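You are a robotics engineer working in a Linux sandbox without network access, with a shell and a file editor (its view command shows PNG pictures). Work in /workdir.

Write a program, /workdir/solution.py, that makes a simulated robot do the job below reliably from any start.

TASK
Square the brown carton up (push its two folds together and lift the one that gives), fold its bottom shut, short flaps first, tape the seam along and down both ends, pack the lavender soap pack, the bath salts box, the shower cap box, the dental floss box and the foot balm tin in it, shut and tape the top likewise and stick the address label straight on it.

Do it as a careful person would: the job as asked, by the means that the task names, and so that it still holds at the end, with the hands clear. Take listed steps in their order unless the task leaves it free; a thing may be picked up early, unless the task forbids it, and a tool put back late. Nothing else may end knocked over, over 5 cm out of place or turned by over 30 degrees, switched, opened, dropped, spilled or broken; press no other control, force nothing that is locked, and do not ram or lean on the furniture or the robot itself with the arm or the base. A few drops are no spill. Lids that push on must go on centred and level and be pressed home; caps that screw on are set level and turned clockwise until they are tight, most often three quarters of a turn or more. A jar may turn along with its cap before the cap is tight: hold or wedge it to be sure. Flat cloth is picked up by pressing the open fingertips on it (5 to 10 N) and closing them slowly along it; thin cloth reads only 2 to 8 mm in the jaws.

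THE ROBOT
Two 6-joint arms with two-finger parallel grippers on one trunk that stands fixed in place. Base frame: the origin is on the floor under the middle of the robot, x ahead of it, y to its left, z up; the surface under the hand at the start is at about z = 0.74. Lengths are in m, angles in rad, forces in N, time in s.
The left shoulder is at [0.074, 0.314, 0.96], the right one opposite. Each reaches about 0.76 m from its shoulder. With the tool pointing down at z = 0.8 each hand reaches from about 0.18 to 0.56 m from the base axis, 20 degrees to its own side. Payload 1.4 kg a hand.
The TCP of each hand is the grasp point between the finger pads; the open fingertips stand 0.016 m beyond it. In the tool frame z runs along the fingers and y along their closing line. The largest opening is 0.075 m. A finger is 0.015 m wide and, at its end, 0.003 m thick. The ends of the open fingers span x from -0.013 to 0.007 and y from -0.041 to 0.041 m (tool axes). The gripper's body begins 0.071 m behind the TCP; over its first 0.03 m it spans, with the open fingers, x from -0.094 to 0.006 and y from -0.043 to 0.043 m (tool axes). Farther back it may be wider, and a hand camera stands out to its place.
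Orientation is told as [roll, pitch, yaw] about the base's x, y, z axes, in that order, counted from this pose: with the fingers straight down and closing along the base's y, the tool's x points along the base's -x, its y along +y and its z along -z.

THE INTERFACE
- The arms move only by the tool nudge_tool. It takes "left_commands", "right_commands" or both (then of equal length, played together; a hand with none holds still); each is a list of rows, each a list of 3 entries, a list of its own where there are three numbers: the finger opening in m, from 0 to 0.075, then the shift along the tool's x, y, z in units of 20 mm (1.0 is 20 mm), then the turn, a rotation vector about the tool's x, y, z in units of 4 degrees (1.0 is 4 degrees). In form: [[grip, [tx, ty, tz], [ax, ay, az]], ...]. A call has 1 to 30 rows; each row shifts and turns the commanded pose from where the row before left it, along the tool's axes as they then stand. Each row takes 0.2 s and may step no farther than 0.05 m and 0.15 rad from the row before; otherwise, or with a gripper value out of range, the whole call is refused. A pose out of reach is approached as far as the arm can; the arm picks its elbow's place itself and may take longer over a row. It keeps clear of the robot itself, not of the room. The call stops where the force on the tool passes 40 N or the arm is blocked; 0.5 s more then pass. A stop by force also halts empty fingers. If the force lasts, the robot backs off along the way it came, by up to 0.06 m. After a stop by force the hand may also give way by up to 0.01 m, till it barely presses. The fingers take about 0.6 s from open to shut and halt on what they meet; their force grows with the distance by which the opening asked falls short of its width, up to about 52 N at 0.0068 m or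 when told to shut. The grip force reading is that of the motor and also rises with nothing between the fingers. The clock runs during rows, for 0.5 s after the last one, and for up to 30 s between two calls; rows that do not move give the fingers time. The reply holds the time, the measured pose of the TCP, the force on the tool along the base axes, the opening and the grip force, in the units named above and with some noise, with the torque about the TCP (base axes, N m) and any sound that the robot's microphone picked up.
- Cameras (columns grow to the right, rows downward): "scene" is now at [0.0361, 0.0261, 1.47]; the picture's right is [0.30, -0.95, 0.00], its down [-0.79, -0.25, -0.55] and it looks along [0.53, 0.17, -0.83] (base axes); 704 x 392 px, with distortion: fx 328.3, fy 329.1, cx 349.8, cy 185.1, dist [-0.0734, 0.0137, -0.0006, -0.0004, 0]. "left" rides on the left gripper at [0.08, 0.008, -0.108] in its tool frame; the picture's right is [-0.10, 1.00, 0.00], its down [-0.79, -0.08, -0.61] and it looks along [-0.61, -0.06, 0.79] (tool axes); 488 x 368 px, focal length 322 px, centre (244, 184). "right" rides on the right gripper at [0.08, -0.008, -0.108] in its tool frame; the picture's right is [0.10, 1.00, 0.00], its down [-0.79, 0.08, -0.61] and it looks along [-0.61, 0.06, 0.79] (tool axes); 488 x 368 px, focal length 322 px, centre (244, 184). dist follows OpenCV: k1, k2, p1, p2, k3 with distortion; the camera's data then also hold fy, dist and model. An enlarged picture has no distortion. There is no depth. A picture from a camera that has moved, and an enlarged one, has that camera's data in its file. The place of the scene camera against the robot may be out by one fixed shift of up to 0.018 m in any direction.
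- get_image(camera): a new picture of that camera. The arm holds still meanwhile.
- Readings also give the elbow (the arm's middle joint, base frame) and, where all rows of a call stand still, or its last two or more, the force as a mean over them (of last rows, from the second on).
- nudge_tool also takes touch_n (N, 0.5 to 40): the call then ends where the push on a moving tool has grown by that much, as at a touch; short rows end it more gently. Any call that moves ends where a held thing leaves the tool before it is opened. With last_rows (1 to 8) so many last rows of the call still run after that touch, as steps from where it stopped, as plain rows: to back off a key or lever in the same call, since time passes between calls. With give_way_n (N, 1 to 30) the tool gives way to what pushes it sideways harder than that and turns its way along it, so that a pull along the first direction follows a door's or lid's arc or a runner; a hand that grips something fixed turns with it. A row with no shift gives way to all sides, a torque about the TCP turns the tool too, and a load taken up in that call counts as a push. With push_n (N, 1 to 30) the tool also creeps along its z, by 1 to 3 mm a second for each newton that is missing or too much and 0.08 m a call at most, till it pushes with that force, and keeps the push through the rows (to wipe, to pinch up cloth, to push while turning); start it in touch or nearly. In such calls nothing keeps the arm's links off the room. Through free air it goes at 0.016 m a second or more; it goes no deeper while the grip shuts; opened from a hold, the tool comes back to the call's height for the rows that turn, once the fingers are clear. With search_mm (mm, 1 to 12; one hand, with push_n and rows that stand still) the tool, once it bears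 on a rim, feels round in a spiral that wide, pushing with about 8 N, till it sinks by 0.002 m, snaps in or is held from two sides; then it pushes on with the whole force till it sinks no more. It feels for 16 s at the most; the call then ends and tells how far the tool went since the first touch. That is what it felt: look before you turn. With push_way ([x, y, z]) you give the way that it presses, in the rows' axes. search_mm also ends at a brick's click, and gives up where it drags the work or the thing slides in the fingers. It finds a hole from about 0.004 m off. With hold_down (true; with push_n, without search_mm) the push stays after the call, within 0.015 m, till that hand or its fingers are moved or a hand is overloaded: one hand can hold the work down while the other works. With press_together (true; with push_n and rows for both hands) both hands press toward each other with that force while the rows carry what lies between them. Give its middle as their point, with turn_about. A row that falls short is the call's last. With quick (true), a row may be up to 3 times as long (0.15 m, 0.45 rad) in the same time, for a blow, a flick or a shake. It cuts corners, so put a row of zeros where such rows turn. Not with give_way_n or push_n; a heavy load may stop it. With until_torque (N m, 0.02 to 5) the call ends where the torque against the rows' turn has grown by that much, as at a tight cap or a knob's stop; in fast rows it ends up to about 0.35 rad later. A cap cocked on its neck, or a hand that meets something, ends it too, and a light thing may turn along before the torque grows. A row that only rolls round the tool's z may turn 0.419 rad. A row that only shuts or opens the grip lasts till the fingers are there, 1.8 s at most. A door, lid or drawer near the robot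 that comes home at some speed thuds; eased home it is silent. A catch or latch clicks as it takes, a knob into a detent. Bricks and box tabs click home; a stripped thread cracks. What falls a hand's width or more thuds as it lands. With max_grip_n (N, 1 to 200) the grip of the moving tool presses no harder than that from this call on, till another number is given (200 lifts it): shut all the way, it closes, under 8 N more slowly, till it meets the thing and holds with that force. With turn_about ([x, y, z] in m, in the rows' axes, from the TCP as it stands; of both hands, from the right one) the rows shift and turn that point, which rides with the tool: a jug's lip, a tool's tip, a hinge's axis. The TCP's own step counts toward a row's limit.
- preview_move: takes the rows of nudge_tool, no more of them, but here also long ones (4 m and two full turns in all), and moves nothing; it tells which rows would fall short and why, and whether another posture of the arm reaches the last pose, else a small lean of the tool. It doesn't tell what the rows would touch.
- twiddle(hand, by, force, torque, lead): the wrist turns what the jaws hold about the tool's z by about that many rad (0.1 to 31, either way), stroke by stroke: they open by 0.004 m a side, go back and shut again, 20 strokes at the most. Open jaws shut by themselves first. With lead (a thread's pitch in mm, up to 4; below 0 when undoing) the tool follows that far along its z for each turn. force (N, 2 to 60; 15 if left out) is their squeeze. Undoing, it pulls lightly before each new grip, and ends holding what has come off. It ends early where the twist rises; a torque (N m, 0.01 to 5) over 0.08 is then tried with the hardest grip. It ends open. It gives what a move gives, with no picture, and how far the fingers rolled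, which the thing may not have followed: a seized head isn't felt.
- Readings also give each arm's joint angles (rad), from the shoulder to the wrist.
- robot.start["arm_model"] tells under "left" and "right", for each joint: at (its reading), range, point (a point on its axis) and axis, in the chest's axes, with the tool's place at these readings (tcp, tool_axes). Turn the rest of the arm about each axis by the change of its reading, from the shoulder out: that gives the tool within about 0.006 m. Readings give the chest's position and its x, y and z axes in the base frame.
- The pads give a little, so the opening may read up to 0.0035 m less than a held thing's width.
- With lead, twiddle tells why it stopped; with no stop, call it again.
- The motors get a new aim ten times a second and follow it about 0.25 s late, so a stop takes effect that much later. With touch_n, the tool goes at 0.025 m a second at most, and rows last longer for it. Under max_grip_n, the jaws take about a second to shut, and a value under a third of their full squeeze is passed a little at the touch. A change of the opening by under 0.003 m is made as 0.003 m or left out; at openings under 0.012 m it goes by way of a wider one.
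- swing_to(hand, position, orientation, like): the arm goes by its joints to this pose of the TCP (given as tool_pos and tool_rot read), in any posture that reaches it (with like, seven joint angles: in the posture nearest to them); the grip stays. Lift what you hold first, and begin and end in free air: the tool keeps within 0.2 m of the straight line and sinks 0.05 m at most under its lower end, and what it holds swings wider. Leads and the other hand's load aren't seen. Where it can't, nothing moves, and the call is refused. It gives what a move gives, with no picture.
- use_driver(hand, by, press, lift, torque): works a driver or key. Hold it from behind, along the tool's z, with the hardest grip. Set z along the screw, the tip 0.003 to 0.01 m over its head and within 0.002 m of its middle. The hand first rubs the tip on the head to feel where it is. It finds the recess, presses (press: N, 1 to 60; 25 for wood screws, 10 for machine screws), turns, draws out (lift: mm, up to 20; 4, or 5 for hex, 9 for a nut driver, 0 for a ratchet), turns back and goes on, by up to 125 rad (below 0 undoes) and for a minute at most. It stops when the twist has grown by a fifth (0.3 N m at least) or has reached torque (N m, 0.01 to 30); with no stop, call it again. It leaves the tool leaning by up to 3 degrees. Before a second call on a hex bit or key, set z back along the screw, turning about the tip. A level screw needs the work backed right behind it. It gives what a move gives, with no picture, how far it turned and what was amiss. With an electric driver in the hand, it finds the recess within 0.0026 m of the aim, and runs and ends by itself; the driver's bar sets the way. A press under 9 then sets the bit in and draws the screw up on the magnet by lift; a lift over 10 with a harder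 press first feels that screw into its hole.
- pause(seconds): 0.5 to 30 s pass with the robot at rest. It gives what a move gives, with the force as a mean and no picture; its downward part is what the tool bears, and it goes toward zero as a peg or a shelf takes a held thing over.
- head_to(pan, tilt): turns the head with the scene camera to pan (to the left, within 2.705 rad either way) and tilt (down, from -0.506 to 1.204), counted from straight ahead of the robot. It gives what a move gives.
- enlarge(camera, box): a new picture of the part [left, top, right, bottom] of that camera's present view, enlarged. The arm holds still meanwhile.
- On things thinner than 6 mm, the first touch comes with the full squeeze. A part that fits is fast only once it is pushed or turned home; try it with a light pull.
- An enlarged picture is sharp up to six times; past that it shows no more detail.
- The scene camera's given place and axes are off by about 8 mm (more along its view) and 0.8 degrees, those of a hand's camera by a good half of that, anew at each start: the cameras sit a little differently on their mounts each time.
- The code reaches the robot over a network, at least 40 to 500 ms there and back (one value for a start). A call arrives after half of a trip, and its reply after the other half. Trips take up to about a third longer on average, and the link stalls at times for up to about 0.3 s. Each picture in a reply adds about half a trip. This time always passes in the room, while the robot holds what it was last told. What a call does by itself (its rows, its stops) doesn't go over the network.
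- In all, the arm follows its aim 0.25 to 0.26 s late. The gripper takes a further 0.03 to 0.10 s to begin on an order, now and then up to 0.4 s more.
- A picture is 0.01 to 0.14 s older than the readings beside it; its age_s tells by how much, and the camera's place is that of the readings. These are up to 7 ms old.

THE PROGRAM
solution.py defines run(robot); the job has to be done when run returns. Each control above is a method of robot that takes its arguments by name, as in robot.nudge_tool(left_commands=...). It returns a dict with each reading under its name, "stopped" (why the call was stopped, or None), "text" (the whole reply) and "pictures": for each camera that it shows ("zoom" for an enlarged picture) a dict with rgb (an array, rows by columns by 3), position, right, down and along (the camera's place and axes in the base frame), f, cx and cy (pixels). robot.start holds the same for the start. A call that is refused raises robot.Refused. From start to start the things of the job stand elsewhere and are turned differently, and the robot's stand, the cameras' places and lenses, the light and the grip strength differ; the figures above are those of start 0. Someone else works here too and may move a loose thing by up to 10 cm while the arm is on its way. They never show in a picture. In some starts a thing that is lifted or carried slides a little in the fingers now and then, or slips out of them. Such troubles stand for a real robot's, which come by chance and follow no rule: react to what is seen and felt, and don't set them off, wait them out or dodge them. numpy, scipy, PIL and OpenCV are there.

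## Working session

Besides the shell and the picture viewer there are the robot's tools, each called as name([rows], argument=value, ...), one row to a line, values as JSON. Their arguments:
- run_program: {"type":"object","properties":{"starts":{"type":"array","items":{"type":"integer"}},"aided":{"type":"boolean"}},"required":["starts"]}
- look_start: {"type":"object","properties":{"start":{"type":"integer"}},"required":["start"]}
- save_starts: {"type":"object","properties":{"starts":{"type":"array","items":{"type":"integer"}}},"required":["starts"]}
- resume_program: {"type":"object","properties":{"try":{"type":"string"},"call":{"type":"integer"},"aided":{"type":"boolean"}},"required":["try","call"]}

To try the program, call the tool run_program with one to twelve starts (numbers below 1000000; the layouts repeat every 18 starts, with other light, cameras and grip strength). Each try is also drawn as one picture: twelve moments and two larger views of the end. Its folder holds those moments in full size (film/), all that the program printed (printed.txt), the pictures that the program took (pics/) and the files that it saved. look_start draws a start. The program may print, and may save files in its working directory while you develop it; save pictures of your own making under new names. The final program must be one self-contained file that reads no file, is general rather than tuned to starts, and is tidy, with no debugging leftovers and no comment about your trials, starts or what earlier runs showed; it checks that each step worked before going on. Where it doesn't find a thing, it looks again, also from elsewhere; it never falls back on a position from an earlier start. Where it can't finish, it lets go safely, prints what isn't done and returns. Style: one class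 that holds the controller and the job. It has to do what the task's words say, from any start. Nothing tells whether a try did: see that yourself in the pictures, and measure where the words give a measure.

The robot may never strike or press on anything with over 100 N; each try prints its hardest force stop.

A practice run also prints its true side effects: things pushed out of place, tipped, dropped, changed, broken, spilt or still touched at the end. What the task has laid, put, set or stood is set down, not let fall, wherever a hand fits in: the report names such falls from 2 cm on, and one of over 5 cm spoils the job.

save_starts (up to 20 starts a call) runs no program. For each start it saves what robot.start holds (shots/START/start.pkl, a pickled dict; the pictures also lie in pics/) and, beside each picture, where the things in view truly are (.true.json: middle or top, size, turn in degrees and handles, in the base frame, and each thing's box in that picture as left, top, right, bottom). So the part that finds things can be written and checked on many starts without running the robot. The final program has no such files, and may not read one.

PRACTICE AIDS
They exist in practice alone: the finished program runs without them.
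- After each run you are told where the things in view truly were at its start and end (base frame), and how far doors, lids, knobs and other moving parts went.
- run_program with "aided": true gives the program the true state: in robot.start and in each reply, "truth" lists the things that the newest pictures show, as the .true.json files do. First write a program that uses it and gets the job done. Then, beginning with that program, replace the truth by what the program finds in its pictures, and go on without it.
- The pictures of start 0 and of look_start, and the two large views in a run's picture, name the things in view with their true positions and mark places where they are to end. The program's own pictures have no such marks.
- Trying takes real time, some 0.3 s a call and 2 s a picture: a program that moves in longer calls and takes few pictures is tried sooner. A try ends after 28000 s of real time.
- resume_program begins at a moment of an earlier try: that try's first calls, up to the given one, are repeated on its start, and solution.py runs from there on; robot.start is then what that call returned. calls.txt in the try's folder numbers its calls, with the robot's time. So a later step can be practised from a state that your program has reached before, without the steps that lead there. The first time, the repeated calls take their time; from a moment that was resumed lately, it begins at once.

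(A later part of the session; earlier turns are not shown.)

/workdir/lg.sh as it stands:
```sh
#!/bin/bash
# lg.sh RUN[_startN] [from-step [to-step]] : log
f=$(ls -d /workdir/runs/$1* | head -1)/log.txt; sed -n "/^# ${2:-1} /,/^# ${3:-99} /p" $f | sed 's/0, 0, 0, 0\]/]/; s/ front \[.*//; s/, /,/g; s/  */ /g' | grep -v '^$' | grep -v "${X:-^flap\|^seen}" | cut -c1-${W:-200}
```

```bash
cd /workdir && ls && wc -l src/*.py
```

```text
__pycache__
an.py
cal.py
cal10.py
cal2.py
cal5.py
cal6.py
cal7.py
cal8.py
cal9.py
cr1.py
cr2.py
dev.py
dry.py
dryall.sh
e.py
e1.py
e2.py
e_probe.py
e_probe2.py
e_t.py
ed.py
fa1.py
fa2.py
fa3.py
fa4.py
fa5.py
fa6.py
g.py
gl1.py
gl2.py
gl3.py
gl4.py
keep_099.py
keep_102.py
lay
lg.sh
lib.py
m1.py
m10.py
m11.py
m12.py
m13.py
m14.py
m15.py
m16.py
m17.py
m18.py
m2.py
m3.py
m4.py
m5.py
m6.py
m7.py
m8.py
m9.py
mk.sh
mont.py
ov.py
pf.py
pics
pk1.py
pl.py
plan.py
plot.py
pv.py
rip.py
rl.py
runs
s1.py
s10.py
s2.py
s3.py
s4.py
s5.py
s6.py
s7.py
s8.py
s9.py
savelay.py
shots
show.sh
solution.py
sq.py
src
src_old
start0
t.py
t1.py
t2.py
t3.py
top.py
v
vis.py
   684 src/a_head.py
   301 src/b_motion.py
   187 src/c_finding.py
   246 src/c_vision.py
   270 src/d_square.py
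    99 src/e_fold.py
   334 src/e_move.py
   327 src/f_tape.py
   185 src/g_pack.py
    85 src/h_label.py
    51 src/w_job.py
    95 src/x_dev.py
  2864 total
```

```bash
cd /workdir && cat src/e_move.py
```

```text
    # ---------------------------------------------------------------- moving the carton between both hands

    def is_shut(self):
        return self.flaps[UPPER, ::2].min() > 75

    def hull(self):
        """The block that holds the carton, in the carton's frame."""
        corners = corners_of(carton_panels(self.shear, self.flaps))
        return block(corners.min(0), corners.max(0))

    def standing_room(self, cartons, more=()):
        """The room that the standing carton and its upper flaps have at some poses."""
        middle, half = block((-0.114, -0.079, -0.126), (0.114, 0.079, 0.05))
        flaps = corners_of(placed(cartons, carton_panels(self.shear, self.flaps)[4:8]))
        return np.minimum(self.berth(cartons @ middle, half, more), self.free_space(flaps) - 0.01)

    def best_place(self, rating, ranges, enough, period):
        """The x, y and yaw at which the carton stands best for a step, as near as can be to where it is."""
        near, now = self.carton, yaw_of(self.carton)

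        def anywhere(x, y, yaw, *choice):
            carton = flat_pose(x, y, yaw, near[2, 3])
            away = np.hypot(x - near[0, 3], y - near[1, 3]) + 0.002 * np.abs(yaw - now)
            room = self.standing_room(carton, placed(self.homes['gun'], GUN_BLOCKS))
            return np.minimum(rating(carton, *choice), room) - 0.005 * away[:, 0]

        spot, rate = self.search(anywhere, [(0.28, 0.52), (-0.28, 0.15), (now - period / 2, now + period / 2)] + ranges, enough)
        print('!there', np.round(spot, 3), r1([rate]))
        return spot[:3], rate

    def arrange(self, rating, ranges, enough, period=180):
        """The best numbers for a step, as rating(carton, *numbers) judges. Where need be, the carton is moved first."""
        for attempt in range(5):
            choice, rate = self.search(lambda *choice: rating(self.carton, *choice), ranges, enough)
            print('!here', np.round(choice, 3), r1([rate]))
            if rate >= (-0.006 if self.is_shut() and not self.packed else enough):
                return choice
            spot, better = self.best_place(rating, ranges, enough, period)
            if rate >= max(better - 0.001 - 0.002 * attempt, enough - 0.012):
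                return choice
            if self.is_shut():
                self.slide(spot, period, 2 * HINGE[0] + CARD, (0.095, 0.055))
                self.look_over()
            else:
                self.drag(*spot, period)
        raise Trouble('there is no place on the table where the arms can work on the carton')

    def flap_hold(self, wall, along, side, skew):
        return flap_frame(self.shear, wall, self.flaps[UPPER, wall]) @ flap_grip(along, GRIP_DEPTH, side, skew)

    def glance(self, hand):
        """Lines a hand up with the carton by a picture of its own. The correction lasts till the hand travels on."""
        picture, spread = self.hand_picture(hand), np.r_[POSTURE_ERRORS, np.where(self.flaps[UPPER] < 75, 2, 0.01)]

        def flaps(x):
            return self.flaps + [x[6:], [0] * 4]

        def camera(picture, x):
            return self.camera_of(picture, {hand: self.errors[hand] + np.r_[x[:6], np.zeros(6)]})

        first = np.r_[self.rough_errors([picture], POSTURE_ERRORS), np.zeros(4)]
        x, (share,) = self.fit_outline([picture], lambda x: placed(self.carton, carton_panels(self.shear, flaps(x))),
                                       np.zeros(10), spread, (14, 10, 6, 4, 3), camera, first)
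        print('!glance', hand, r1((apply(forward(hand, self.aim[hand] + x[:6]), Z * .04) - apply(self.aimed(hand), Z * .04)) @ self.aimed(hand)[:3, :3]), r1(x[6:], 1), r1([np.linalg.norm(x / spread) / 10, share], 100))
        if share < 0.4:
            self.confirm()
            return
        self.flaps = flaps(x)
        self.read_flaps({**picture, 'pose': camera(picture, x)}, 12)
        self.trim(hand, self.trims[hand] + x[:6])

    def flap_opening(self):
        """How wide the fingers open to take a long flap. Two that are bent in leave little room between them."""
        return 0.04 if self.flaps[UPPER, ::2].sum() < 70 else 0.024

    def flap_room(self, wall, along, side, skew):
        """How far the open hand stays from the carton on its way to a grip on a flap."""
        balls = hand_balls(self.flap_opening())
        centres = apply(self.flap_hold(wall, along, side, skew) @ off_flap(skew, vec(0, 0.017, 0.034, 0.05)), balls[:, :3])
        return np.min([(block_distance(panel, centres) - balls[:, 3]).min((-1, -2))
                       for panel in carton_panels(self.shear, self.flaps)[:8]], 0)

    def take_flap(self, hand, hold, skew=0):
        """Grips a flap at a hold that is given in the carton's frame."""
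        self.travel(hand, self.carton @ hold @ off_flap(skew), self.flap_opening())
        self.glance(hand)
        self.follow(hand, self.carton @ hold @ off_flap(skew, vec(0.047, 0.043, 0.037, 0.029, 0.019, 0.008, 0)))
        self.grip(hand, 0, max_grip_n=200)
        self.check_flap(hand)

    def has_flap(self, hand):
        self.rep('flap',0)
        return 0.001 < self.state[hand + '_grip_width'] < 0.008

    def check_flap(self, hand):
        if not self.has_flap(hand):
            raise Trouble('the flap is not between the fingers')

    def leave_flap(self, hand, skew=0, distance=0.048):
        self.grip(hand, 0.024)
        self.move(hand, self.aimed(hand) @ off_flap(skew, distance), 0.012)

    def dragging_rates(self, cartons, most):
        """The room that each of the grips for dragging has on a way of the carton, where it is known to have that at most."""
        panels, rates = carton_panels(self.shear, self.flaps)[:8], np.where(most > -0.006, 0.0, -1)
        for (hand, wall), row in zip(DRAGGERS, rates):
            poses, some = cartons @ self.flap_hold(wall, *DRAG_GRIPS.T[..., None]), row == 0
            row[some] = np.minimum(inverse(hand, poses[some])[1].min(-1), 0)
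            if (some := row == 0).any():
                others = placed(cartons, panels[4:4 + wall] + panels[5 + wall:])
                row[some] = np.minimum(self.rate(hand, poses[some], (), opening=0.004, other=False, more=others),
                                       self.rate(hand, poses[some, -1:] @ off_flap(DRAG_GRIPS[some, 2:]), (), opening=0.036, other=False))
        return np.minimum(np.minimum(rates, 0.008) - 0.003 * np.abs(DRAG_GRIPS[:, 0]), most)

    def plan_dragging(self, x, y, yaw, period):
        """The first leg and its grip, on the shortest way over some random stops to near a place and turn."""
        height = self.carton[2, 3]
        goals = vec(x, y, yaw + period * np.arange(60)) + np.linspace(0, (0.03, 0.04, 12), 60) * self.random.normal(size=(60, 3))
        stops = np.vstack([goals, self.random.uniform((0.3, -0.28, 0), (0.54, 0.15, 360), (900, 3))])
        stops = stops[self.standing_room(flat_pose(*stops.T[..., None], height)) > -0.004][:260]
        stops = np.vstack([(*self.carton[:2, 3], yaw_of(self.carton)), stops])
        most = np.array([self.flap_room(wall, *DRAG_GRIPS.T[..., None]) + 0.002 for _, wall in DRAGGERS])
        rates = np.array([self.dragging_rates(flat_pose(*stop, height)[None], most) for stop in stops], np.float32)
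        rooms = np.array([np.minimum(one, rates).max((1, 2)) for one in rates])
        legs, grips = wrap(stops - stops[:, None]), {}
        misses = np.hypot(*(stops[:, :2] - (x, y)).T) + 0.002 * np.abs(wrap(stops[:, 2] - yaw, period))

        def way(a, b, count):
            return flat_pose(*(stops[a] + np.linspace(0, legs[a, b], count)).T, height)

        for _ in range(400):
            costs = 1 + np.linalg.norm(legs * (2, 2, 0.002), axis=2) + 300 * np.maximum(0.006 - rooms, 0)
            totals, before = dijkstra(costs, indices=0, return_predecessors=True)
            path = [1 + (totals + 40 * misses)[1:].argmin()]
            while path[0]:
                path.insert(0, before[path[0]])
            unchecked = [leg for leg in zip(path, path[1:]) if leg not in grips]
            if not unchecked:
                break
            for a, b in unchecked:
                cartons = way(a, b, 8)[1:]
                grips[a, b] = self.dragging_rates(cartons, np.minimum(rates[a], rates[b]))
                rooms[a, b] = min(grips[a, b].max(), self.standing_room(cartons) + 0.008)
        self.demand(rooms[0, path[1]], 'move the carton')
        dragger, grip = divmod(grips[0, path[1]].argmax(), len(DRAG_GRIPS))
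        print('!drag', _, r1(rooms[path[:-1], path[1:]]), *DRAGGERS[dragger], np.round(DRAG_GRIPS[grip], 2), *[r1(stops[k] * (1, 1, .001)) for k in path[1:]], r1([misses[path[-1]]]))
        return way(0, path[1], max(14, int(abs(legs[0, path[1], 2]) / 5))), *DRAGGERS[dragger], DRAG_GRIPS[grip]

    def drag(self, *goal):
        """Takes the carton by a long flap and slides it toward a place and turn."""
        cartons, hand, wall, grip = self.plan_dragging(*goal)
        hold = self.flap_hold(wall, *grip)
        self.park(OTHER[hand])
        self.take_flap(hand, hold, grip[2])
        cartons = pose(np.linspace(place(self.carton - cartons[0]), 0, len(cartons))) @ cartons
        self.follow(hand, raised(cartons, 0.005) @ hold, push=0.5 * self.weight * Z)
        self.carton = cartons[-1]
        self.move(hand, raised(self.carton, -0.001) @ hold)
        self.leave_flap(hand, grip[2])
        self.look_over()

    def berth(self, T, half, more=()):
        """The room that a block has on its way (..., poses, 4, 4), less a margin: to the things and the table's edge."""
        points = rim_of(T, half)
        small = corners_of([part for name in THINGS for part in self.room.get(name, ())] + list(more))
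        gap = np.minimum(self.free_space(points), block_distance((T, half), small).min((-1, -2)))
        return np.minimum(gap - 0.012, self.on_table(points).min((-1, -2)) + 0.01)

    def tipped(self, start, way, counts, end_x, end_y, turn):
        """The carton's poses through a quarter turn about its short axis, close over the table."""
        (middle, half), x, y = self.hull(), start[..., 0, 3], start[..., 1, 3]
        keys = [(x, y, 0, 0, 0)] * 2 + [((x + end_x) / 2, (y + end_y) / 2, turn / 2, 45, 0.012), (end_x, end_y, turn, 90, 0)]
        x, y, yaw, roll, lift = glide(keys, counts)
        carton = flat_pose(x, y, yaw) @ pose(R=start[..., :3, :3]) @ spun(Y, way * roll)
        return raised(carton, TABLE + lift - corners_of([(carton @ middle, half)])[..., 2].min(-1))

    def tipping_rate(self, hand, hold, cartons, skew=0, other=False):
        """The room for a hand that tips the carton. Where given, the other hand's joints count at the start."""
        (middle, half), poses = self.hull(), cartons @ hold
        ends = poses[:, ::4] @ off_flap(skew)
        rooms = [self.rate(hand, poses, (), opening=0.004, other=False, more=placed(cartons, carton_panels(90.0)[:4])),
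                 self.rate(hand, ends, (), opening=0.036, other=False),
                 self.berth(cartons[:, 1:] @ middle, half) - 0.005]
        if other is not False:
            rooms.append(self.rate(hand, joined(poses[:, :1], poses[:, :1], ends[:, :1]), (), opening=0.036, other=other))
        return np.min(rooms, 0)

    def upright_rate(self, hand, wall, start, way, mate, along, side, skew, *end):
        """How well a hand takes the carton, which stands on its end, over from its mate's pose and tips it upright."""
        cartons, mates = self.tipped(start, way, (1, 2, 2), *end), mate @ moved(0, 0, vec(0, -0.06, 0))
        room = self.tipping_rate(hand, self.flap_hold(wall, along, side, skew), cartons, skew, inverse(OTHER[hand], mates)[0])
        room = np.minimum(room, self.flap_room(wall, along, side, skew) + 0.004)
        return np.minimum(room, 0.012) + 0.1 * self.packing_rate(cartons[:, -1:])

    def tip_over(self, hand, hold, way, end):
        """Turns the carton, which a hand holds by a flap, through a quarter turn and sets it down."""
        cartons = self.tipped(self.carton, way, (1, 9, 9), *end)
        self.stands = [cartons[-1], self.carton]
        self.load[hand] = np.r_[self.weight * 0.7 * Z, place(inv(hold))]
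        self.follow(hand, raised(cartons, 0.003) @ hold)
        self.load[hand], self.carton = None, cartons[-1]
        self.move(hand, raised(self.carton, -0.001) @ hold, 0.002)
        self.check_flap(hand)

    def press_on(self, hand, hold):
        self.move(hand, hold, 0.008)
        self.follow(hand, [hold] * 3, push=np.outer(vec(0.3, 0.7, 1), -HOLD_DOWN * Z))

    def ease_off(self, hand):
        """Ends a push and draws the fingers off along their own length, so that the card does not come along."""
        hold = self.aimed(hand)
        self.follow(hand, [hold, hold] + list(hold @ moved(0, 0, vec(-0.005, -0.011, -0.018))) + [lifted(hold)])

    def hold_down(self, hand, mates, push):
        """Presses a hand on the taped top, clear of the other hand's poses and ready to bear that hand's push."""
        top = self.carton @ spun(X, 180) @ moved(0, 0, HINGE[0] + CARD / 2)
        mate, near = inverse(OTHER[hand], mates)[0], apply(inv(top), place(mates[-1]))
        mate[1] += bend_for(OTHER[hand], mate[1], push)

        def rating(x, y, azimuth, tilt, spin):
            hold = pressing(top, x, y, azimuth, tilt, spin)
            room = self.rate(hand, joined(hold, hold, lifted(hold)), push=-HOLD_DOWN * Z - push, opening=HOLD_OPENING,
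                             other=mate, more=self.panels()[:4])
            return np.minimum(room, 0.015) - (5e-5 * tilt + 0.02 * np.abs(x - near[0] / 2) + 0.1 * np.abs(y - 0.7 * near[1]))[:, 0]

        choice, rate = self.search(rating, [(-0.08, 0.08), (-0.055, 0.055), (-180, 180), (0, 55), (-180, 180)], 0.005)
        print('!hold', np.round(choice, 2), r1([rate]))
        self.demand(rate + 0.01, 'hold the carton down')
        self.travel(hand, lifted(pressing(top, *choice)), HOLD_OPENING)
        self.press_on(hand, pressing(top, *choice))

    def corner_rate(self, hand, carton, wall, end):
        """The room for a hand that comes to the end of a lower long flap. The carton's z points down."""
        poses = carton @ moved(end * (1 - wall) * vec(0, 0.045), 0, 0) @ corner_grip(wall, end, 0.03, 50)
        return self.rate(hand, poses, ('table',), other=False, more=[(PLATE[0], PLATE[1] + 0.006)])

    def plan_turning(self):
        """The hand, the wall, the corner and the numbers with which the carton is best stood on an end wall."""
        def best(hand, wall, end, next_wall):
            def rating(height, tilt, *choice):
                hold, way = corner_grip(wall, end, height, tilt), end * (1 - wall)
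                cartons = self.tipped(self.carton, way, (1, 2, 2), *choice[:3])
                entry = self.carton @ moved(0.045 * way, 0, 0) @ hold
                return np.min([self.tipping_rate(hand, hold, cartons) + 0.004, self.rate(hand, entry, other=False, more=[(PLATE[0], PLATE[1] + 0.006)]),
                               self.upright_rate(OTHER[hand], next_wall, cartons[:, -1:], way, cartons[:, -1:] @ hold,
                                                 *choice[3:])], 0)

            choice, rate = self.search(rating, [(0.022, 0.033), (46, 58)] + TIPPING_RANGES[3:] + TIPPING_RANGES, 0.004)
            return rate, hand, wall, end, choice

        options = [best(hand, wall, end, next_wall) for hand in HANDS for wall in (FRONT, BACK) for end in (-1, 1)
                   if self.corner_rate(hand, self.carton, wall, end) > -0.015
                   for next_wall in (FRONT, BACK)]
        return max(options, key=lambda option: option[0], default=[-1, 'left', 0, 0, 0])

    def stand_on_end(self):
        """One hand holds the carton down; the other reaches in at a lower long flap's end, tips it by that and keeps hold."""
        rate, hand, wall, end, choice = self.plan_turning()
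        print('!end', r1([rate]), hand, wall, end, np.round(choice, 2))
        self.demand(rate, 'turn the carton over')
        hold, outward = corner_grip(wall, end, *choice[:2]), (self.carton @ wall_frame(90.0, wall))[:3, 0] * end
        gaps, mate = np.linspace(0.045, 0, 10), OTHER[hand]
        entry, pushes = pose(np.outer(gaps, outward)), np.outer(np.clip(1 - gaps / 0.025, 0, 1), -(3.5 + self.failures % 3) * outward)
        self.travel(hand, entry[0] @ self.carton @ hold, 0.028)
        self.hold_down(mate, entry[[0, -1, -1]] @ self.carton @ hold, pushes[-1])
        self.glance(hand)
        self.play({hand: self.steps(hand, entry @ self.carton @ hold, push=pushes),
                   mate: self.steps(mate, [self.aimed(mate)] * len(gaps), push=-pushes - HOLD_DOWN * Z)})
        self.follow(hand, [self.aimed(hand)] * 2, 0, push=pushes[-1], max_grip_n=200)
        self.play({hand: self.steps(hand, [self.aimed(hand)]), mate: self.steps(mate, [self.aimed(mate)], push=-HOLD_DOWN * Z)})
        if not self.has_flap(hand):
            self.follow(hand, entry[::-1] @ self.aimed(hand), 0.012)
        self.ease_off(mate)
        self.park(mate)
        self.check_flap(hand)
        self.tip_over(hand, hold, end * (1 - wall), choice[2:5])
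        return hand

    def stand_upright(self, holder):
        """Takes the carton, which stands on its end, over from the hand that may still hold it, and tips it upright."""
        way = np.sign(self.carton[2, 0])

        def best(hand, wall):
            choice, rate = self.search(lambda *choice: self.upright_rate(hand, wall, self.carton, way, self.aimed(OTHER[hand]), *choice),
                                       TIPPING_RANGES, 0.004)
            return rate, hand, wall, choice

        for attempt in range(4):
            self.survey([self.scene_picture(place(self.carton), 0.24)], (0.012, 0.012, 0), (1, 1, 5), 0, [[3, 8] * 2, [0] * 4],
                        (30, 20, 12, 6, 3, 3))
            options = [best(hand, wall) for hand in HANDS if hand != holder for wall in (FRONT, BACK)]
            rate, hand, wall, choice = max(options, key=lambda option: option[0])
            print('!upright', r1([rate]), hand, wall, np.round(choice, 2))
            hold = self.flap_hold(wall, *choice[:3])
            with suppress(Trouble):
                self.take_flap(hand, hold, choice[2])
                break
            print('?handover')
            self.leave_flap(hand, choice[2])
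            self.park(hand)
        if holder:
            self.leave_flap(holder, 0, 0.07)
            self.park(holder)
        self.check_flap(hand)
        self.tip_over(hand, hold, way, choice[3:])
        self.leave_flap(hand, choice[2])

    def change_ends(self):
        self.carton, self.shear, self.flaps = self.carton @ spun(Y, 180), 90.0, np.array([[0.0] * 4, [90.0] * 4])

    def can_turn(self):
        """Tells whether the carton could be turned over from where it stands, once its bottom is shut."""
        present = self.carton, self.shear, self.flaps
        self.change_ends()
        rate = self.plan_turning()[0]
        print('!canturn', r1([rate]))
        self.carton, self.shear, self.flaps = present
        return rate > 0.001

    def turn_over(self):
        """Turns the carton onto its taped bottom in two quarter turns, from however it stands by now."""
        if self.is_shut():
            self.change_ends()
        for self.carton in self.stands:
            with suppress(Trouble):
                self.look_over(2, 0)
                break
        holder = self.stand_on_end() if self.carton[2, 2] < -0.5 else None
        if self.carton[2, 2] < 0.5:
            self.stand_upright(holder)
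        self.carton = flat_pose(*self.carton[:2, 3], yaw_of(self.carton), TABLE + HINGE[0] + CARD / 2)
        self.look_over(5)
```

```bash
cd /workdir && cat src/e_fold.py src/w_job.py && W=170 X='^seen\|^\[ \|^!ripple' ./lg.sh 120_start80 | head -120
```

```text
    # ---------------------------------------------------------------- folding the flaps

    def folding_rate(self, carton, *tilts):
        panels, first = carton_panels(90.0), min(*self.flaps[UPPER, 1::2], 0)
        around, angles = placed(carton, panels[:5] + panels[6:7]), vec(first, first, 45, 90, 120, 145)
        ways = {hand: raised(folder(carton, hand, angles, *tilts[2 * i:2 * i + 2], 0.025 * np.eye(6)[0])[1], 0.03 * np.eye(6)[0])
                for i, hand in enumerate(HANDS)}
        room = np.minimum(self.rate('left', ways['left'], opening=FOLD_OPENING, other=inverse('right', ways['right'])[0],
                                    more=around),
                          self.rate('right', ways['right'], opening=FOLD_OPENING, other=False, more=around))
        return np.minimum(room, 0.012) + 0.004 * np.abs(carton[..., 1, 0]).ravel() - 0.004

    def fold_short_flaps(self, peak):
        """Both hands push the short flaps in together, far past level, and hold them till the creases set."""
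        choice = self.arrange(self.folding_rate, FOLDING_RANGES, 0.008)
        tilts = dict(zip(HANDS, choice.reshape(2, 2)))
        first = dict(zip(HANDS, self.flaps[UPPER, 1::2][::int(np.sign(self.carton[1, 0]))]))
        now, effort = dict(first), dict.fromkeys(HANDS, FOLD_FORCE)

        def at(hand, angle, gap=0.0):
            return folder(self.carton, hand, angle, *tilts[hand], gap)

        def sweep(angles, sizes):
            steps = {}
            for hand in HANDS:
                flaps, poses = at(hand, angles[hand])
                steps[hand] = self.steps(hand, poses, push=flaps[:, :3, 1] * sizes[hand][:, None])
            self.play(steps)

        for hand in HANDS:
            self.travel(hand, raised(at(hand, first[hand], 0.025)[1], 0.03), FOLD_OPENING)
        self.confirm()
        self.play({hand: self.steps(hand, raised(at(hand, first[hand], vec(0.025, 0.02, 0.014, 0.008, 0.002))[1],
                                                 vec(0.015, 0, 0, 0, 0))) for hand in HANDS})
        for _ in range(10):
            angles = {hand: np.linspace(angle, min(angle + 28, max(min(now.values()) + 45, first[hand]), peak), 6)[1:]
                      for hand, angle in now.items()}
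            sweep(angles, {hand: effort[hand] * np.clip((angles[hand] - first[hand]) / 25, 0, 1) for hand in HANDS})
            for hand in HANDS:
                _, inward, up = apply(inv(short_hinge(self.carton, hand)) @ self.tool(hand), (-0.003, 0, 0.01))
                now[hand] = min(wrap(np.arctan2(inward, up) / DEG - 82) + 90, peak)
                felt = -self.force(hand) @ at(hand, now[hand])[0][:3, 1]
                effort[hand] = np.clip(felt, 0.7 * FOLD_FORCE, 1.6 * FOLD_FORCE)
            self.rep(str(r1(list(now.values()),1)),.2*(_ in(0,2)))
            if min(now.values()) > peak - 5:
                break
        if min(now.values()) < peak - 20:
            raise Trouble('the short flaps do not fold')
        self.robot.pause(seconds=8)
        self.rep('held',.2)
        rest = rest_after(peak)
        sweep(dict.fromkeys(HANDS, np.linspace(peak, rest - 12, 10)),
              dict.fromkeys(HANDS, FOLD_FORCE * np.linspace(0.6, -0.3, 10).clip(0)))
        self.play({hand: self.steps(hand, raised(at(hand, rest - 12)[1], vec(0.02, 0.04, 0.06))) for hand in HANDS})
        self.flaps[UPPER, 1::2] = rest
        self.look_over(6)
        if self.flaps[UPPER, 1::2].min() < 70:
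            raise Trouble('the short flaps do not stay down')

    def crease(self, wall):
        """Grips a long flap near a corner and bends it in, pressing the carton onto the table."""
        def grip(end, side, lean):
            return flap_grip(np.sign(end) * 0.088, GRIP_DEPTH, side, np.sign(end * side) * lean)

        def way(carton, end, side, lean, angle, shares):
            rest = self.flaps[UPPER, wall]
            return carton @ flap_frame(self.shear, wall, rest + (angle - rest) * shares) @ grip(end, side, lean)

        def hand_rate(hand, carton, *choice):
            panels, poses = carton_panels(self.shear, self.flaps), way(carton, *choice, np.linspace(0, 1, 7))
            opposite, half = panels[6 - wall]
            near = placed(raised(carton, -0.004), panels[:4] + panels[5:8:2]) + [(carton @ opposite, half + 0.005)]
            room = np.minimum(self.rate(hand, poses, (), -8 * Z, opening=0.004, other=False, more=near),
                              self.rate(hand, poses[:, :5:2] @ moved(0, 0, -0.048), (), opening=0.036, other=False))
            return np.minimum(room, 0.006) + 3e-4 * (choice[3][:, 0] - 80) - 1e-5 * np.abs(choice[2][:, 0] - 40)

        def rating(carton, *choice):
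            return np.maximum(*(hand_rate(hand, carton, *choice) for hand in HANDS))

        choice = self.arrange(rating, [(-1, 1), (-1, 1), (0, 76), (72, 82)], 0.003, 360)
        hand = max(HANDS, key=lambda hand: hand_rate(hand, self.carton, *choice[:, None, None]))
        self.park(OTHER[hand])
        self.take_flap(hand, way(np.eye(4), *choice, 0.0))
        hinge = apply(inv(grip(*choice[:3])), (np.sign(choice[0]) * 0.088, 0, 0))
        axis = (self.carton @ wall_frame(self.shear, wall))[:3, 0]

        def pushes(presses, torques):
            return np.array([np.r_[-press * Z, hinge, -torque * axis] for press, torque in zip(presses, torques)])

        shares = np.linspace(0, 1, 16)
        self.follow(hand, way(self.carton, *choice, shares), push=pushes([8] * 16, np.minimum(2 * shares, 0.4)))
        self.robot.pause(seconds=6)
        self.check_flap(hand)
        self.rep('peak',0)
        self.flaps[UPPER, wall], easing = rest_after(choice[3]), np.linspace(0.7, 0, 8)
        self.follow(hand, way(self.carton, *choice, np.linspace(1, 0, 8)), push=pushes(8 * easing, 0.4 * easing))
        self.leave_flap(hand)
        self.look_over(6)

    # ---------------------------------------------------------------- the job

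    def let_go(self):
        """Sets down what the hands carry, opens them and takes them clear."""
        taken = [carried[0] for carried in self.carried.values() if carried]
        for hand in HANDS:
            with suppress(Trouble, self.robot.Refused):
                if self.carried[hand] and self.holding(hand):
                    self.lay(hand, self.things[self.carried[hand][0]])
                self.release(hand, min(self.state[hand + '_grip_width'] + 0.022, OPEN))
                if self.clearance(hand, self.aim[hand], more=self.panels()) < 0.02:
                    ways = [self.aimed(hand) @ moved(0, 0, -0.05), raised(self.aimed(hand), 0.05)]
                    self.move(hand, max(ways, key=lambda T: min(inverse(hand, T)[1], 0)), 0.012)
                self.park(hand)
        if self.shear != FLAT:
            with suppress(Trouble):
                self.look_over(10, 4)
        for name in taken:
            with suppress(Trouble):
                if name not in GOODS or not self.lies_in_carton(name):
                    self.find(name)

    def shutting(self, end, peak):
        return [(f'folding the short flaps of the {end}', self.fold_short_flaps, peak),
                (f'folding the front flap of the {end}', self.crease, FRONT),
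                (f'folding the back flap of the {end}', self.crease, BACK), (f'taping the {end}', self.tape)]

    def work(self):
        """Does the steps in their order. A step that goes wrong is tried again."""
        steps = [('finding the things', self.look_round),
                 ('laying the tape gun ready', lambda: self.move_gun(self.turning_place())),
                 ('squaring the carton up', self.square_up), *self.shutting('bottom', 150),
                 ('turning the carton over', self.turn_over),
                 *((f'packing the {name}', self.pack, name) for row in ROWS for name in row), *self.shutting('top', 138),
                 ('laying the label on', self.stick_label), ('pressing the label', self.press_label),
                 ('putting the tape gun back', lambda: self.move_gun(self.homes['gun']))]
        for number, (name, step, *arguments) in enumerate(steps):
            if self.dstep(number, name): continue
            for self.failures in range(7):
                try:
                    step(*arguments)
                    break
                except (Trouble, self.robot.Refused) as trouble:
                    reason = trouble
                    self.dtrouble(trouble)
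                    self.let_go()
            else:
                print(f'Not done, because {reason}:', ', '.join(name for name, *_ in steps[number:]))
                return
        print('The carton is packed, taped and labelled.')
# 1 laying the tape gun ready t=67 cpu=6
!park [ 0.442 -0.593 -130. -0.064 19.866] [60]
!carry [-0.062 20.051] [18]
found gun r [521,-357,-3] [-12,-8,0] 38
found gun r [438,-600,-130] [-13,-13,0] 17
# 2 squaring the carton up t=99 cpu=8
found carton s [523,-114,6] [-2,-8,-1] 5
!survey [521,-113,746] [6,2] [0,0,0,0,] [99]
!slide [ 0.45 -0.12 -90.55 0.02 -0.04 -0.16 0.02 -12.15 26.65 43.14 0.09 0.03 49.2 32.72 44.42] [9]
found carton s [479,-124,-76] [-4,-9,0] 8
!survey [478,-122,746] [-77,2] [0,0,0,0,] [99]
!pinch [-10] [1,25,34,42]
!slide [ 0.45 -0.12 -3.46 0. 0. -0.15 -0.01 39.41 0.25 31.16 0.12 0.03 106.41 0.47 -90.81] [11]
found carton s [467,-121,-78] [-5,-8,0] 8
!survey [466,-119,746] [-79,2] [0,0,0,0,] [99]
!pinch [-10] [0,25,37,45]
!glance right [-1,-1,0] [] [4,99]
pinch l[-570,254,112]F[0,0,0]w0.0 r[63,-3,99]F[0,18,-4]w70.6 C[456,-40,746]y-79t2 
roll l[-570,254,112]F[0,-1,0]w0.0 r[63,22,84]F[1,20,-3]w70.6 BBF=-37.1 C[457,-40,746]y-79t2 
!survey [467,-119,746] [-80,2] [0,0,0,0,] [96]
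? step 2 the back flap has not come up square_up:1651 raise_flap:1523
found carton s [468,-122,-79] [-4,-9,0] 8
!survey [467,-119,746] [-80,2] [0,0,0,0,] [95]
!pinch [-10] [1,20,37,45]
!slide [ 0.45 -0.12 -9.95 -0. 0. -0.15 -0.03 -16.94 0. 1.53 0.13 0. 76.23 1. 54.59] [11]
found carton s [469,-124,-89] [-4,-8,0] 8
!survey [469,-122,746] [-90,2] [0,0,0,0,] [95]
!pinch [-10] [1,28,43,51]
!survey [469,-122,746] [-90,2] [0,0,0,0,] [96]
!pinch [22] [1,16,41,49]
MOVED brown carton [3,-1,4,-1,2] travel:973 raise_flap:1500 square_up:1651
!glance right [1,-3,4] [-1,0,-2,0] [22,87]
pinch l[-542,254,221]F[0,-1,0]w0.0 r[96,-6,105]F[1,18,-4]w67.5 C[476,-45,748]y-92t4 
roll l[-542,253,221]F[0,-1,0]w0.0 r[97,18,88]F[1,16,-1]w67.2 BBF=-40 C[476,-45,746]y-92t2 
!survey [468,-125,746] [-92,2] [-1,0,-2,0,] [95]
up l[-537,253,240]F[0,-1,0]w0.0 r[302,254,208]F[0,0,0]w75.0 BBF=-16.9 C[474,-44,742]y-91t0 
!plan [-81,68,362,-5,428,-59] [1,1] [-8,46,25,-142,61,77,-36,-46,14,9] [14]
flap l[-537,254,240]F[0,-1,0]w0.0 r[159,50,84]F[0,3,1]w2.8 BBF=-36.2 C[477,-44,755]y-90t5 
bent l[-537,254,240]F[0,-1,0]w0.0 r[158,50,71]F[1,7,-2]w2.8 BBF=-77.8 C[463,-42,747]y-89t3 
MOVED shower cap box [1,6,0,2,0] square_up:1668
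!survey [363,-4,859] [-143,2] [0,0,-40,0,] [95,86]
tilt l[17,-12,155]F[0,0,0]w45.4 r[155,41,92]F[1,-1,-1]w2.5 BBF=-40.3 C[424,50,859]y-142t63 LW=3.3 RW=3.3 
!grip right [-80,-1,21] [-1,-13]
flap l[-8,-5,98]F[0,0,-1]w2.5 r[155,41,91]F[1,-1,-1]w2.5 BBF=-40.4 C[425,49,859]y-142t63 LW=3 RW=3 
139 l[132,-66,91]F[-2,-4,-2]w2.5 r[25,61,108]F[3,4,3]w2.5 BBF=-27.8 C[418,28,871]y139t78 LW=135 RW=135 
94 l[72,-95,106]F[2,-2,2]w2.5 r[74,84,111]F[-2,0,1]w2.5 BBF=-17.8 C[476,18,868]y146t88 FBF=-9.5 FTF=5.5 
!survey [433,-51,866] [142,92] [0,-1,-33,0,] [100]
!survey [433,-50,866] [142,92] [0,0,-33,0,] [100]
# 3 folding the short flaps of the bottom t=311 cpu=28
!here [52.525 20.006 52. 27.748] [-214]
!there [ 0.428 -0.07 86.663 53.366 23.52 55.229 21.99 ] [11]
!drag 38 [8,8] right 2 [ 0. -1. 63.] [430,-78,8527] [428,-70,267] [1]
!glance right [-1,-1,0] [] [4,100]
flap l[433,-258,133]F[0,0,-1]w39.5 r[-3,105,89]F[-1,-1,-1]w2.5 BBF=-34.2 C[482,19,866]y143t90 
!survey [439,-67,866] [-113,83] [-1,-1,-31,0,] [98]
!survey [439,-67,866] [-113,83] [-1,-2,-30,0,] [97]
!here [52. 12.322 64.557 17.749] [-74]
!there [ 0.439 -0.072 -97.006 52.768 22.802 58.383 22.751] [12]
!drag 25 [7,8] left 0 [ 0. -1. 50.29] [406,-87,7469] [439,-72,-97] [0]
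!glance left [-2,-2,-1] [0,0,-2,0] [13,89]
flap l[-10,-77,96]F[0,0,0]w2.5 r[399,-37,134]F[0,0,-1]w23.5 BBF=-34.3 C[375,-24,866]y-112t90 LW=82.9 RW=82.9 
!survey [402,-90,866] [-91,83] [-1,0,-29,0,] [97]
!survey [402,-90,866] [-91,83] [-1,0,-28,-1,] [97]
!here [59.946 16.049 52. 20.364] [4]
!there [ 0.401 -0.085 -94.389 57.866 23.275 54.673 20.666] [12]
!drag 1 [8] left 0 [ 0. -1. 24.86] [401,-85,-94] [0]
!glance left [-1,-3,-2] [0,0,-1,0] [10,87]
flap l[-10,-77,95]F[0,0,-1]w2.5 r[332,-149,133]F[0,0,-1]w23.5 BBF=-34.3 C[331,-75,867]y-90t90 LW=83.1 RW=83.1 
MOVED brown carton [0,-1,-5,0,-1] grip:802 leave_flap:1888 drag:1947
!survey [401,-83,866] [-94,83] [0,0,-28,0,] [97]
!survey [402,-83,866] [-94,83] [-2,0,-28,-1,] [97]
!here [59.669 24.033 53.103 19.927] [12]
!survey [402,-83,866] [-94,83] [-2,-1,-28,-1,] [97]
MOVED brown carton [-14,-9,0,35,0] sweep:1717 fold_short_flaps:1727
[32,27] l[-87,-7,89]F[-1,0,0]w61.6 r[90,3,94]F[3,0,1]w61.6 BBF=-39.5 C[315,-73,866]y-58t90 FBF=-3 LBF=8.3 LW=53.2 RBF=8.4 RW=53.2 
MOVED brown carton [37,-11,1,21,0] sweep:1717 fold_short_flaps:1727
[62,56] l[-64,-5,73]F[-2,-1,2]w61.3 r[67,4,77]F[1,1,1]w61.6 BBF=-51.2 C[352,-84,867]y-37t90 LBF=3 LW=37 RW=37 
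MOVED brown carton [8,6,-1,5,0] sweep:1717 fold_short_flaps:1727
[76,73] l[-50,-2,64]F[-3,-2,6]w61.3 r[52,17,66]F[1,2,5]w61.6 BBF=-60.5 C[360,-78,866]y-32t90 LBF=3.6 LW=25.1 RW=25.1 
[87,100] l[-52,16,51]F[-1,1,9]w61.6 r[63,15,38]F[2,1,6]w61.6 BBF=-87.5 C[360,-77,866]y-34t90 LW=25.1 RBF=3 RW=25.1 
MOVED brown carton [2,11,1,-1,0] sweep:1717 fold_short_flaps:1727
[98,131] l[-57,18,40]F[0,1,9]w61.6 r[76,16,16]F[1,1,9]w61.6 BBF=-104.9 C[362,-67,867]y-33t90 LBF=3.6 LW=20.9 RBF=14 RW=20.9 
[103,134] l[-67,17,36]F[-1,0,14]w61.6 r[83,19,18]F[-1,0,13]w61.9 BBF=-107.6 C[363,-67,866]y-33t90 LBF=3.3 LW=21.1 RBF=19.1 RW=21.1 
[117,137] l[-78,13,28]F[-1,-1,14]w61.6 r[85,19,18]F[-1,-1,14]w61.9 BBF=-112.8 C[362,-68,866]y-33t90 LBF=3.3 LW=21 RBF=18.9 RW=21 
[123,138] l[-90,11,29]F[0,-2,18]w61.3 r[86,18,18]F[-1,-1,14]w62.2 BBF=-106.1 C[362,-68,866]y-33t90 LBF=3.9 LW=20.7 RBF=18.7 RW=20.7 
[136,138] l[-92,7,24]F[0,-2,17]w61.0 r[88,18,19]F[-1,-1,15]w61.9 BBF=-98.5 C[362,-68,866]y-33t90 FBF=-3.4 LBF=4.6 LW=19.5 RBF=18.2 RW=19.5 
[142,137] l[-93,4,21]F[1,-2,17]w61.0 r[87,18,19]F[-1,-1,15]w61.9 BBF=-91.4 C[362,-68,866]y-33t90 FBF=-3.7 LBF=4.9 LW=18.9 RBF=18.1 RW=18.9 
held l[-93,4,21]F[1,-2,17]w61.0 r[87,18,19]F[-1,-1,15]w61.9 BBF=-91.4 C[362,-68,866]y-33t90 FBF=-3.7 LBF=4.9 LW=18.9 RBF=18 RW=18.9 
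MOVED brown carton [16,-23,0,0,-1] sweep:1717 fold_short_flaps:1741
MOVED brown carton [24,-30,6,9,4] fold_short_flaps:1743
MOVED brown carton [0,-11,-7,1,-3] travel:973 park:1387 look_over:1399
!survey [405,-70,866] [-90,84] [-2,93,-28,93,] [3]
!survey [407,-70,866] [-89,84] [-2,93,-27,93,] [4]
?look again 0.008215462594103483
?look again 0.08605854703642699
?look again 0.0856726466033515
? step 3 the carton does not stand as it should fold_short_flaps:1745 look_over:1418
!survey [405,-71,866] [-90,85] [-2,93,-28,93,] [4]
!survey [404,-69,866] [-91,85] [-2,93,-27,93,] [3]
?look again 0.0856726466033515
?look again 0.08676558398147674
?look again 0.08819032592186243
!here [58.79 23.141 52.944 23.814] [12]
MOVED brown carton [23,3,8,10,4] travel:973 fold_short_flaps:1720
!survey [401,-82,866] [-94,83] [-2,93,-28,93,] [1]
? step 3 the carton has been moved fold_short_flaps:1721 confirm:1308
MOVED brown carton [-1,-9,-8,0,-4] travel:973 park:1387 let_go:2733
!survey [411,-65,866] [-87,86] [-2,93,-29,93,] [5]
!survey [426,-39,866] [-91,78] [-4,93,-33,93,] [27]
?look again 0.08819032592186243
?look again 0.07568602107014459
?look again 0.07482062874859069
!here [62.789 22.174 53.915 20.393] [12]
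MOVED brown carton [19,7,8,9,4] travel:973 fold_short_flaps:1720
!survey [402,-83,866] [-94,83] [-2,93,-28,93,] [0]
? step 3 the carton has been moved fold_short_flaps:1721 confirm:1308
MOVED brown carton [1,-9,-8,-1,-4] travel:973 park:1387 let_go:2733
!survey [417,-48,866] [-95,78] [-11,93,-29,93,] [25]
!survey [426,-47,866] [-88,79] [-10,93,-33,93,] [29]
?look again 0.07482062874859069
```

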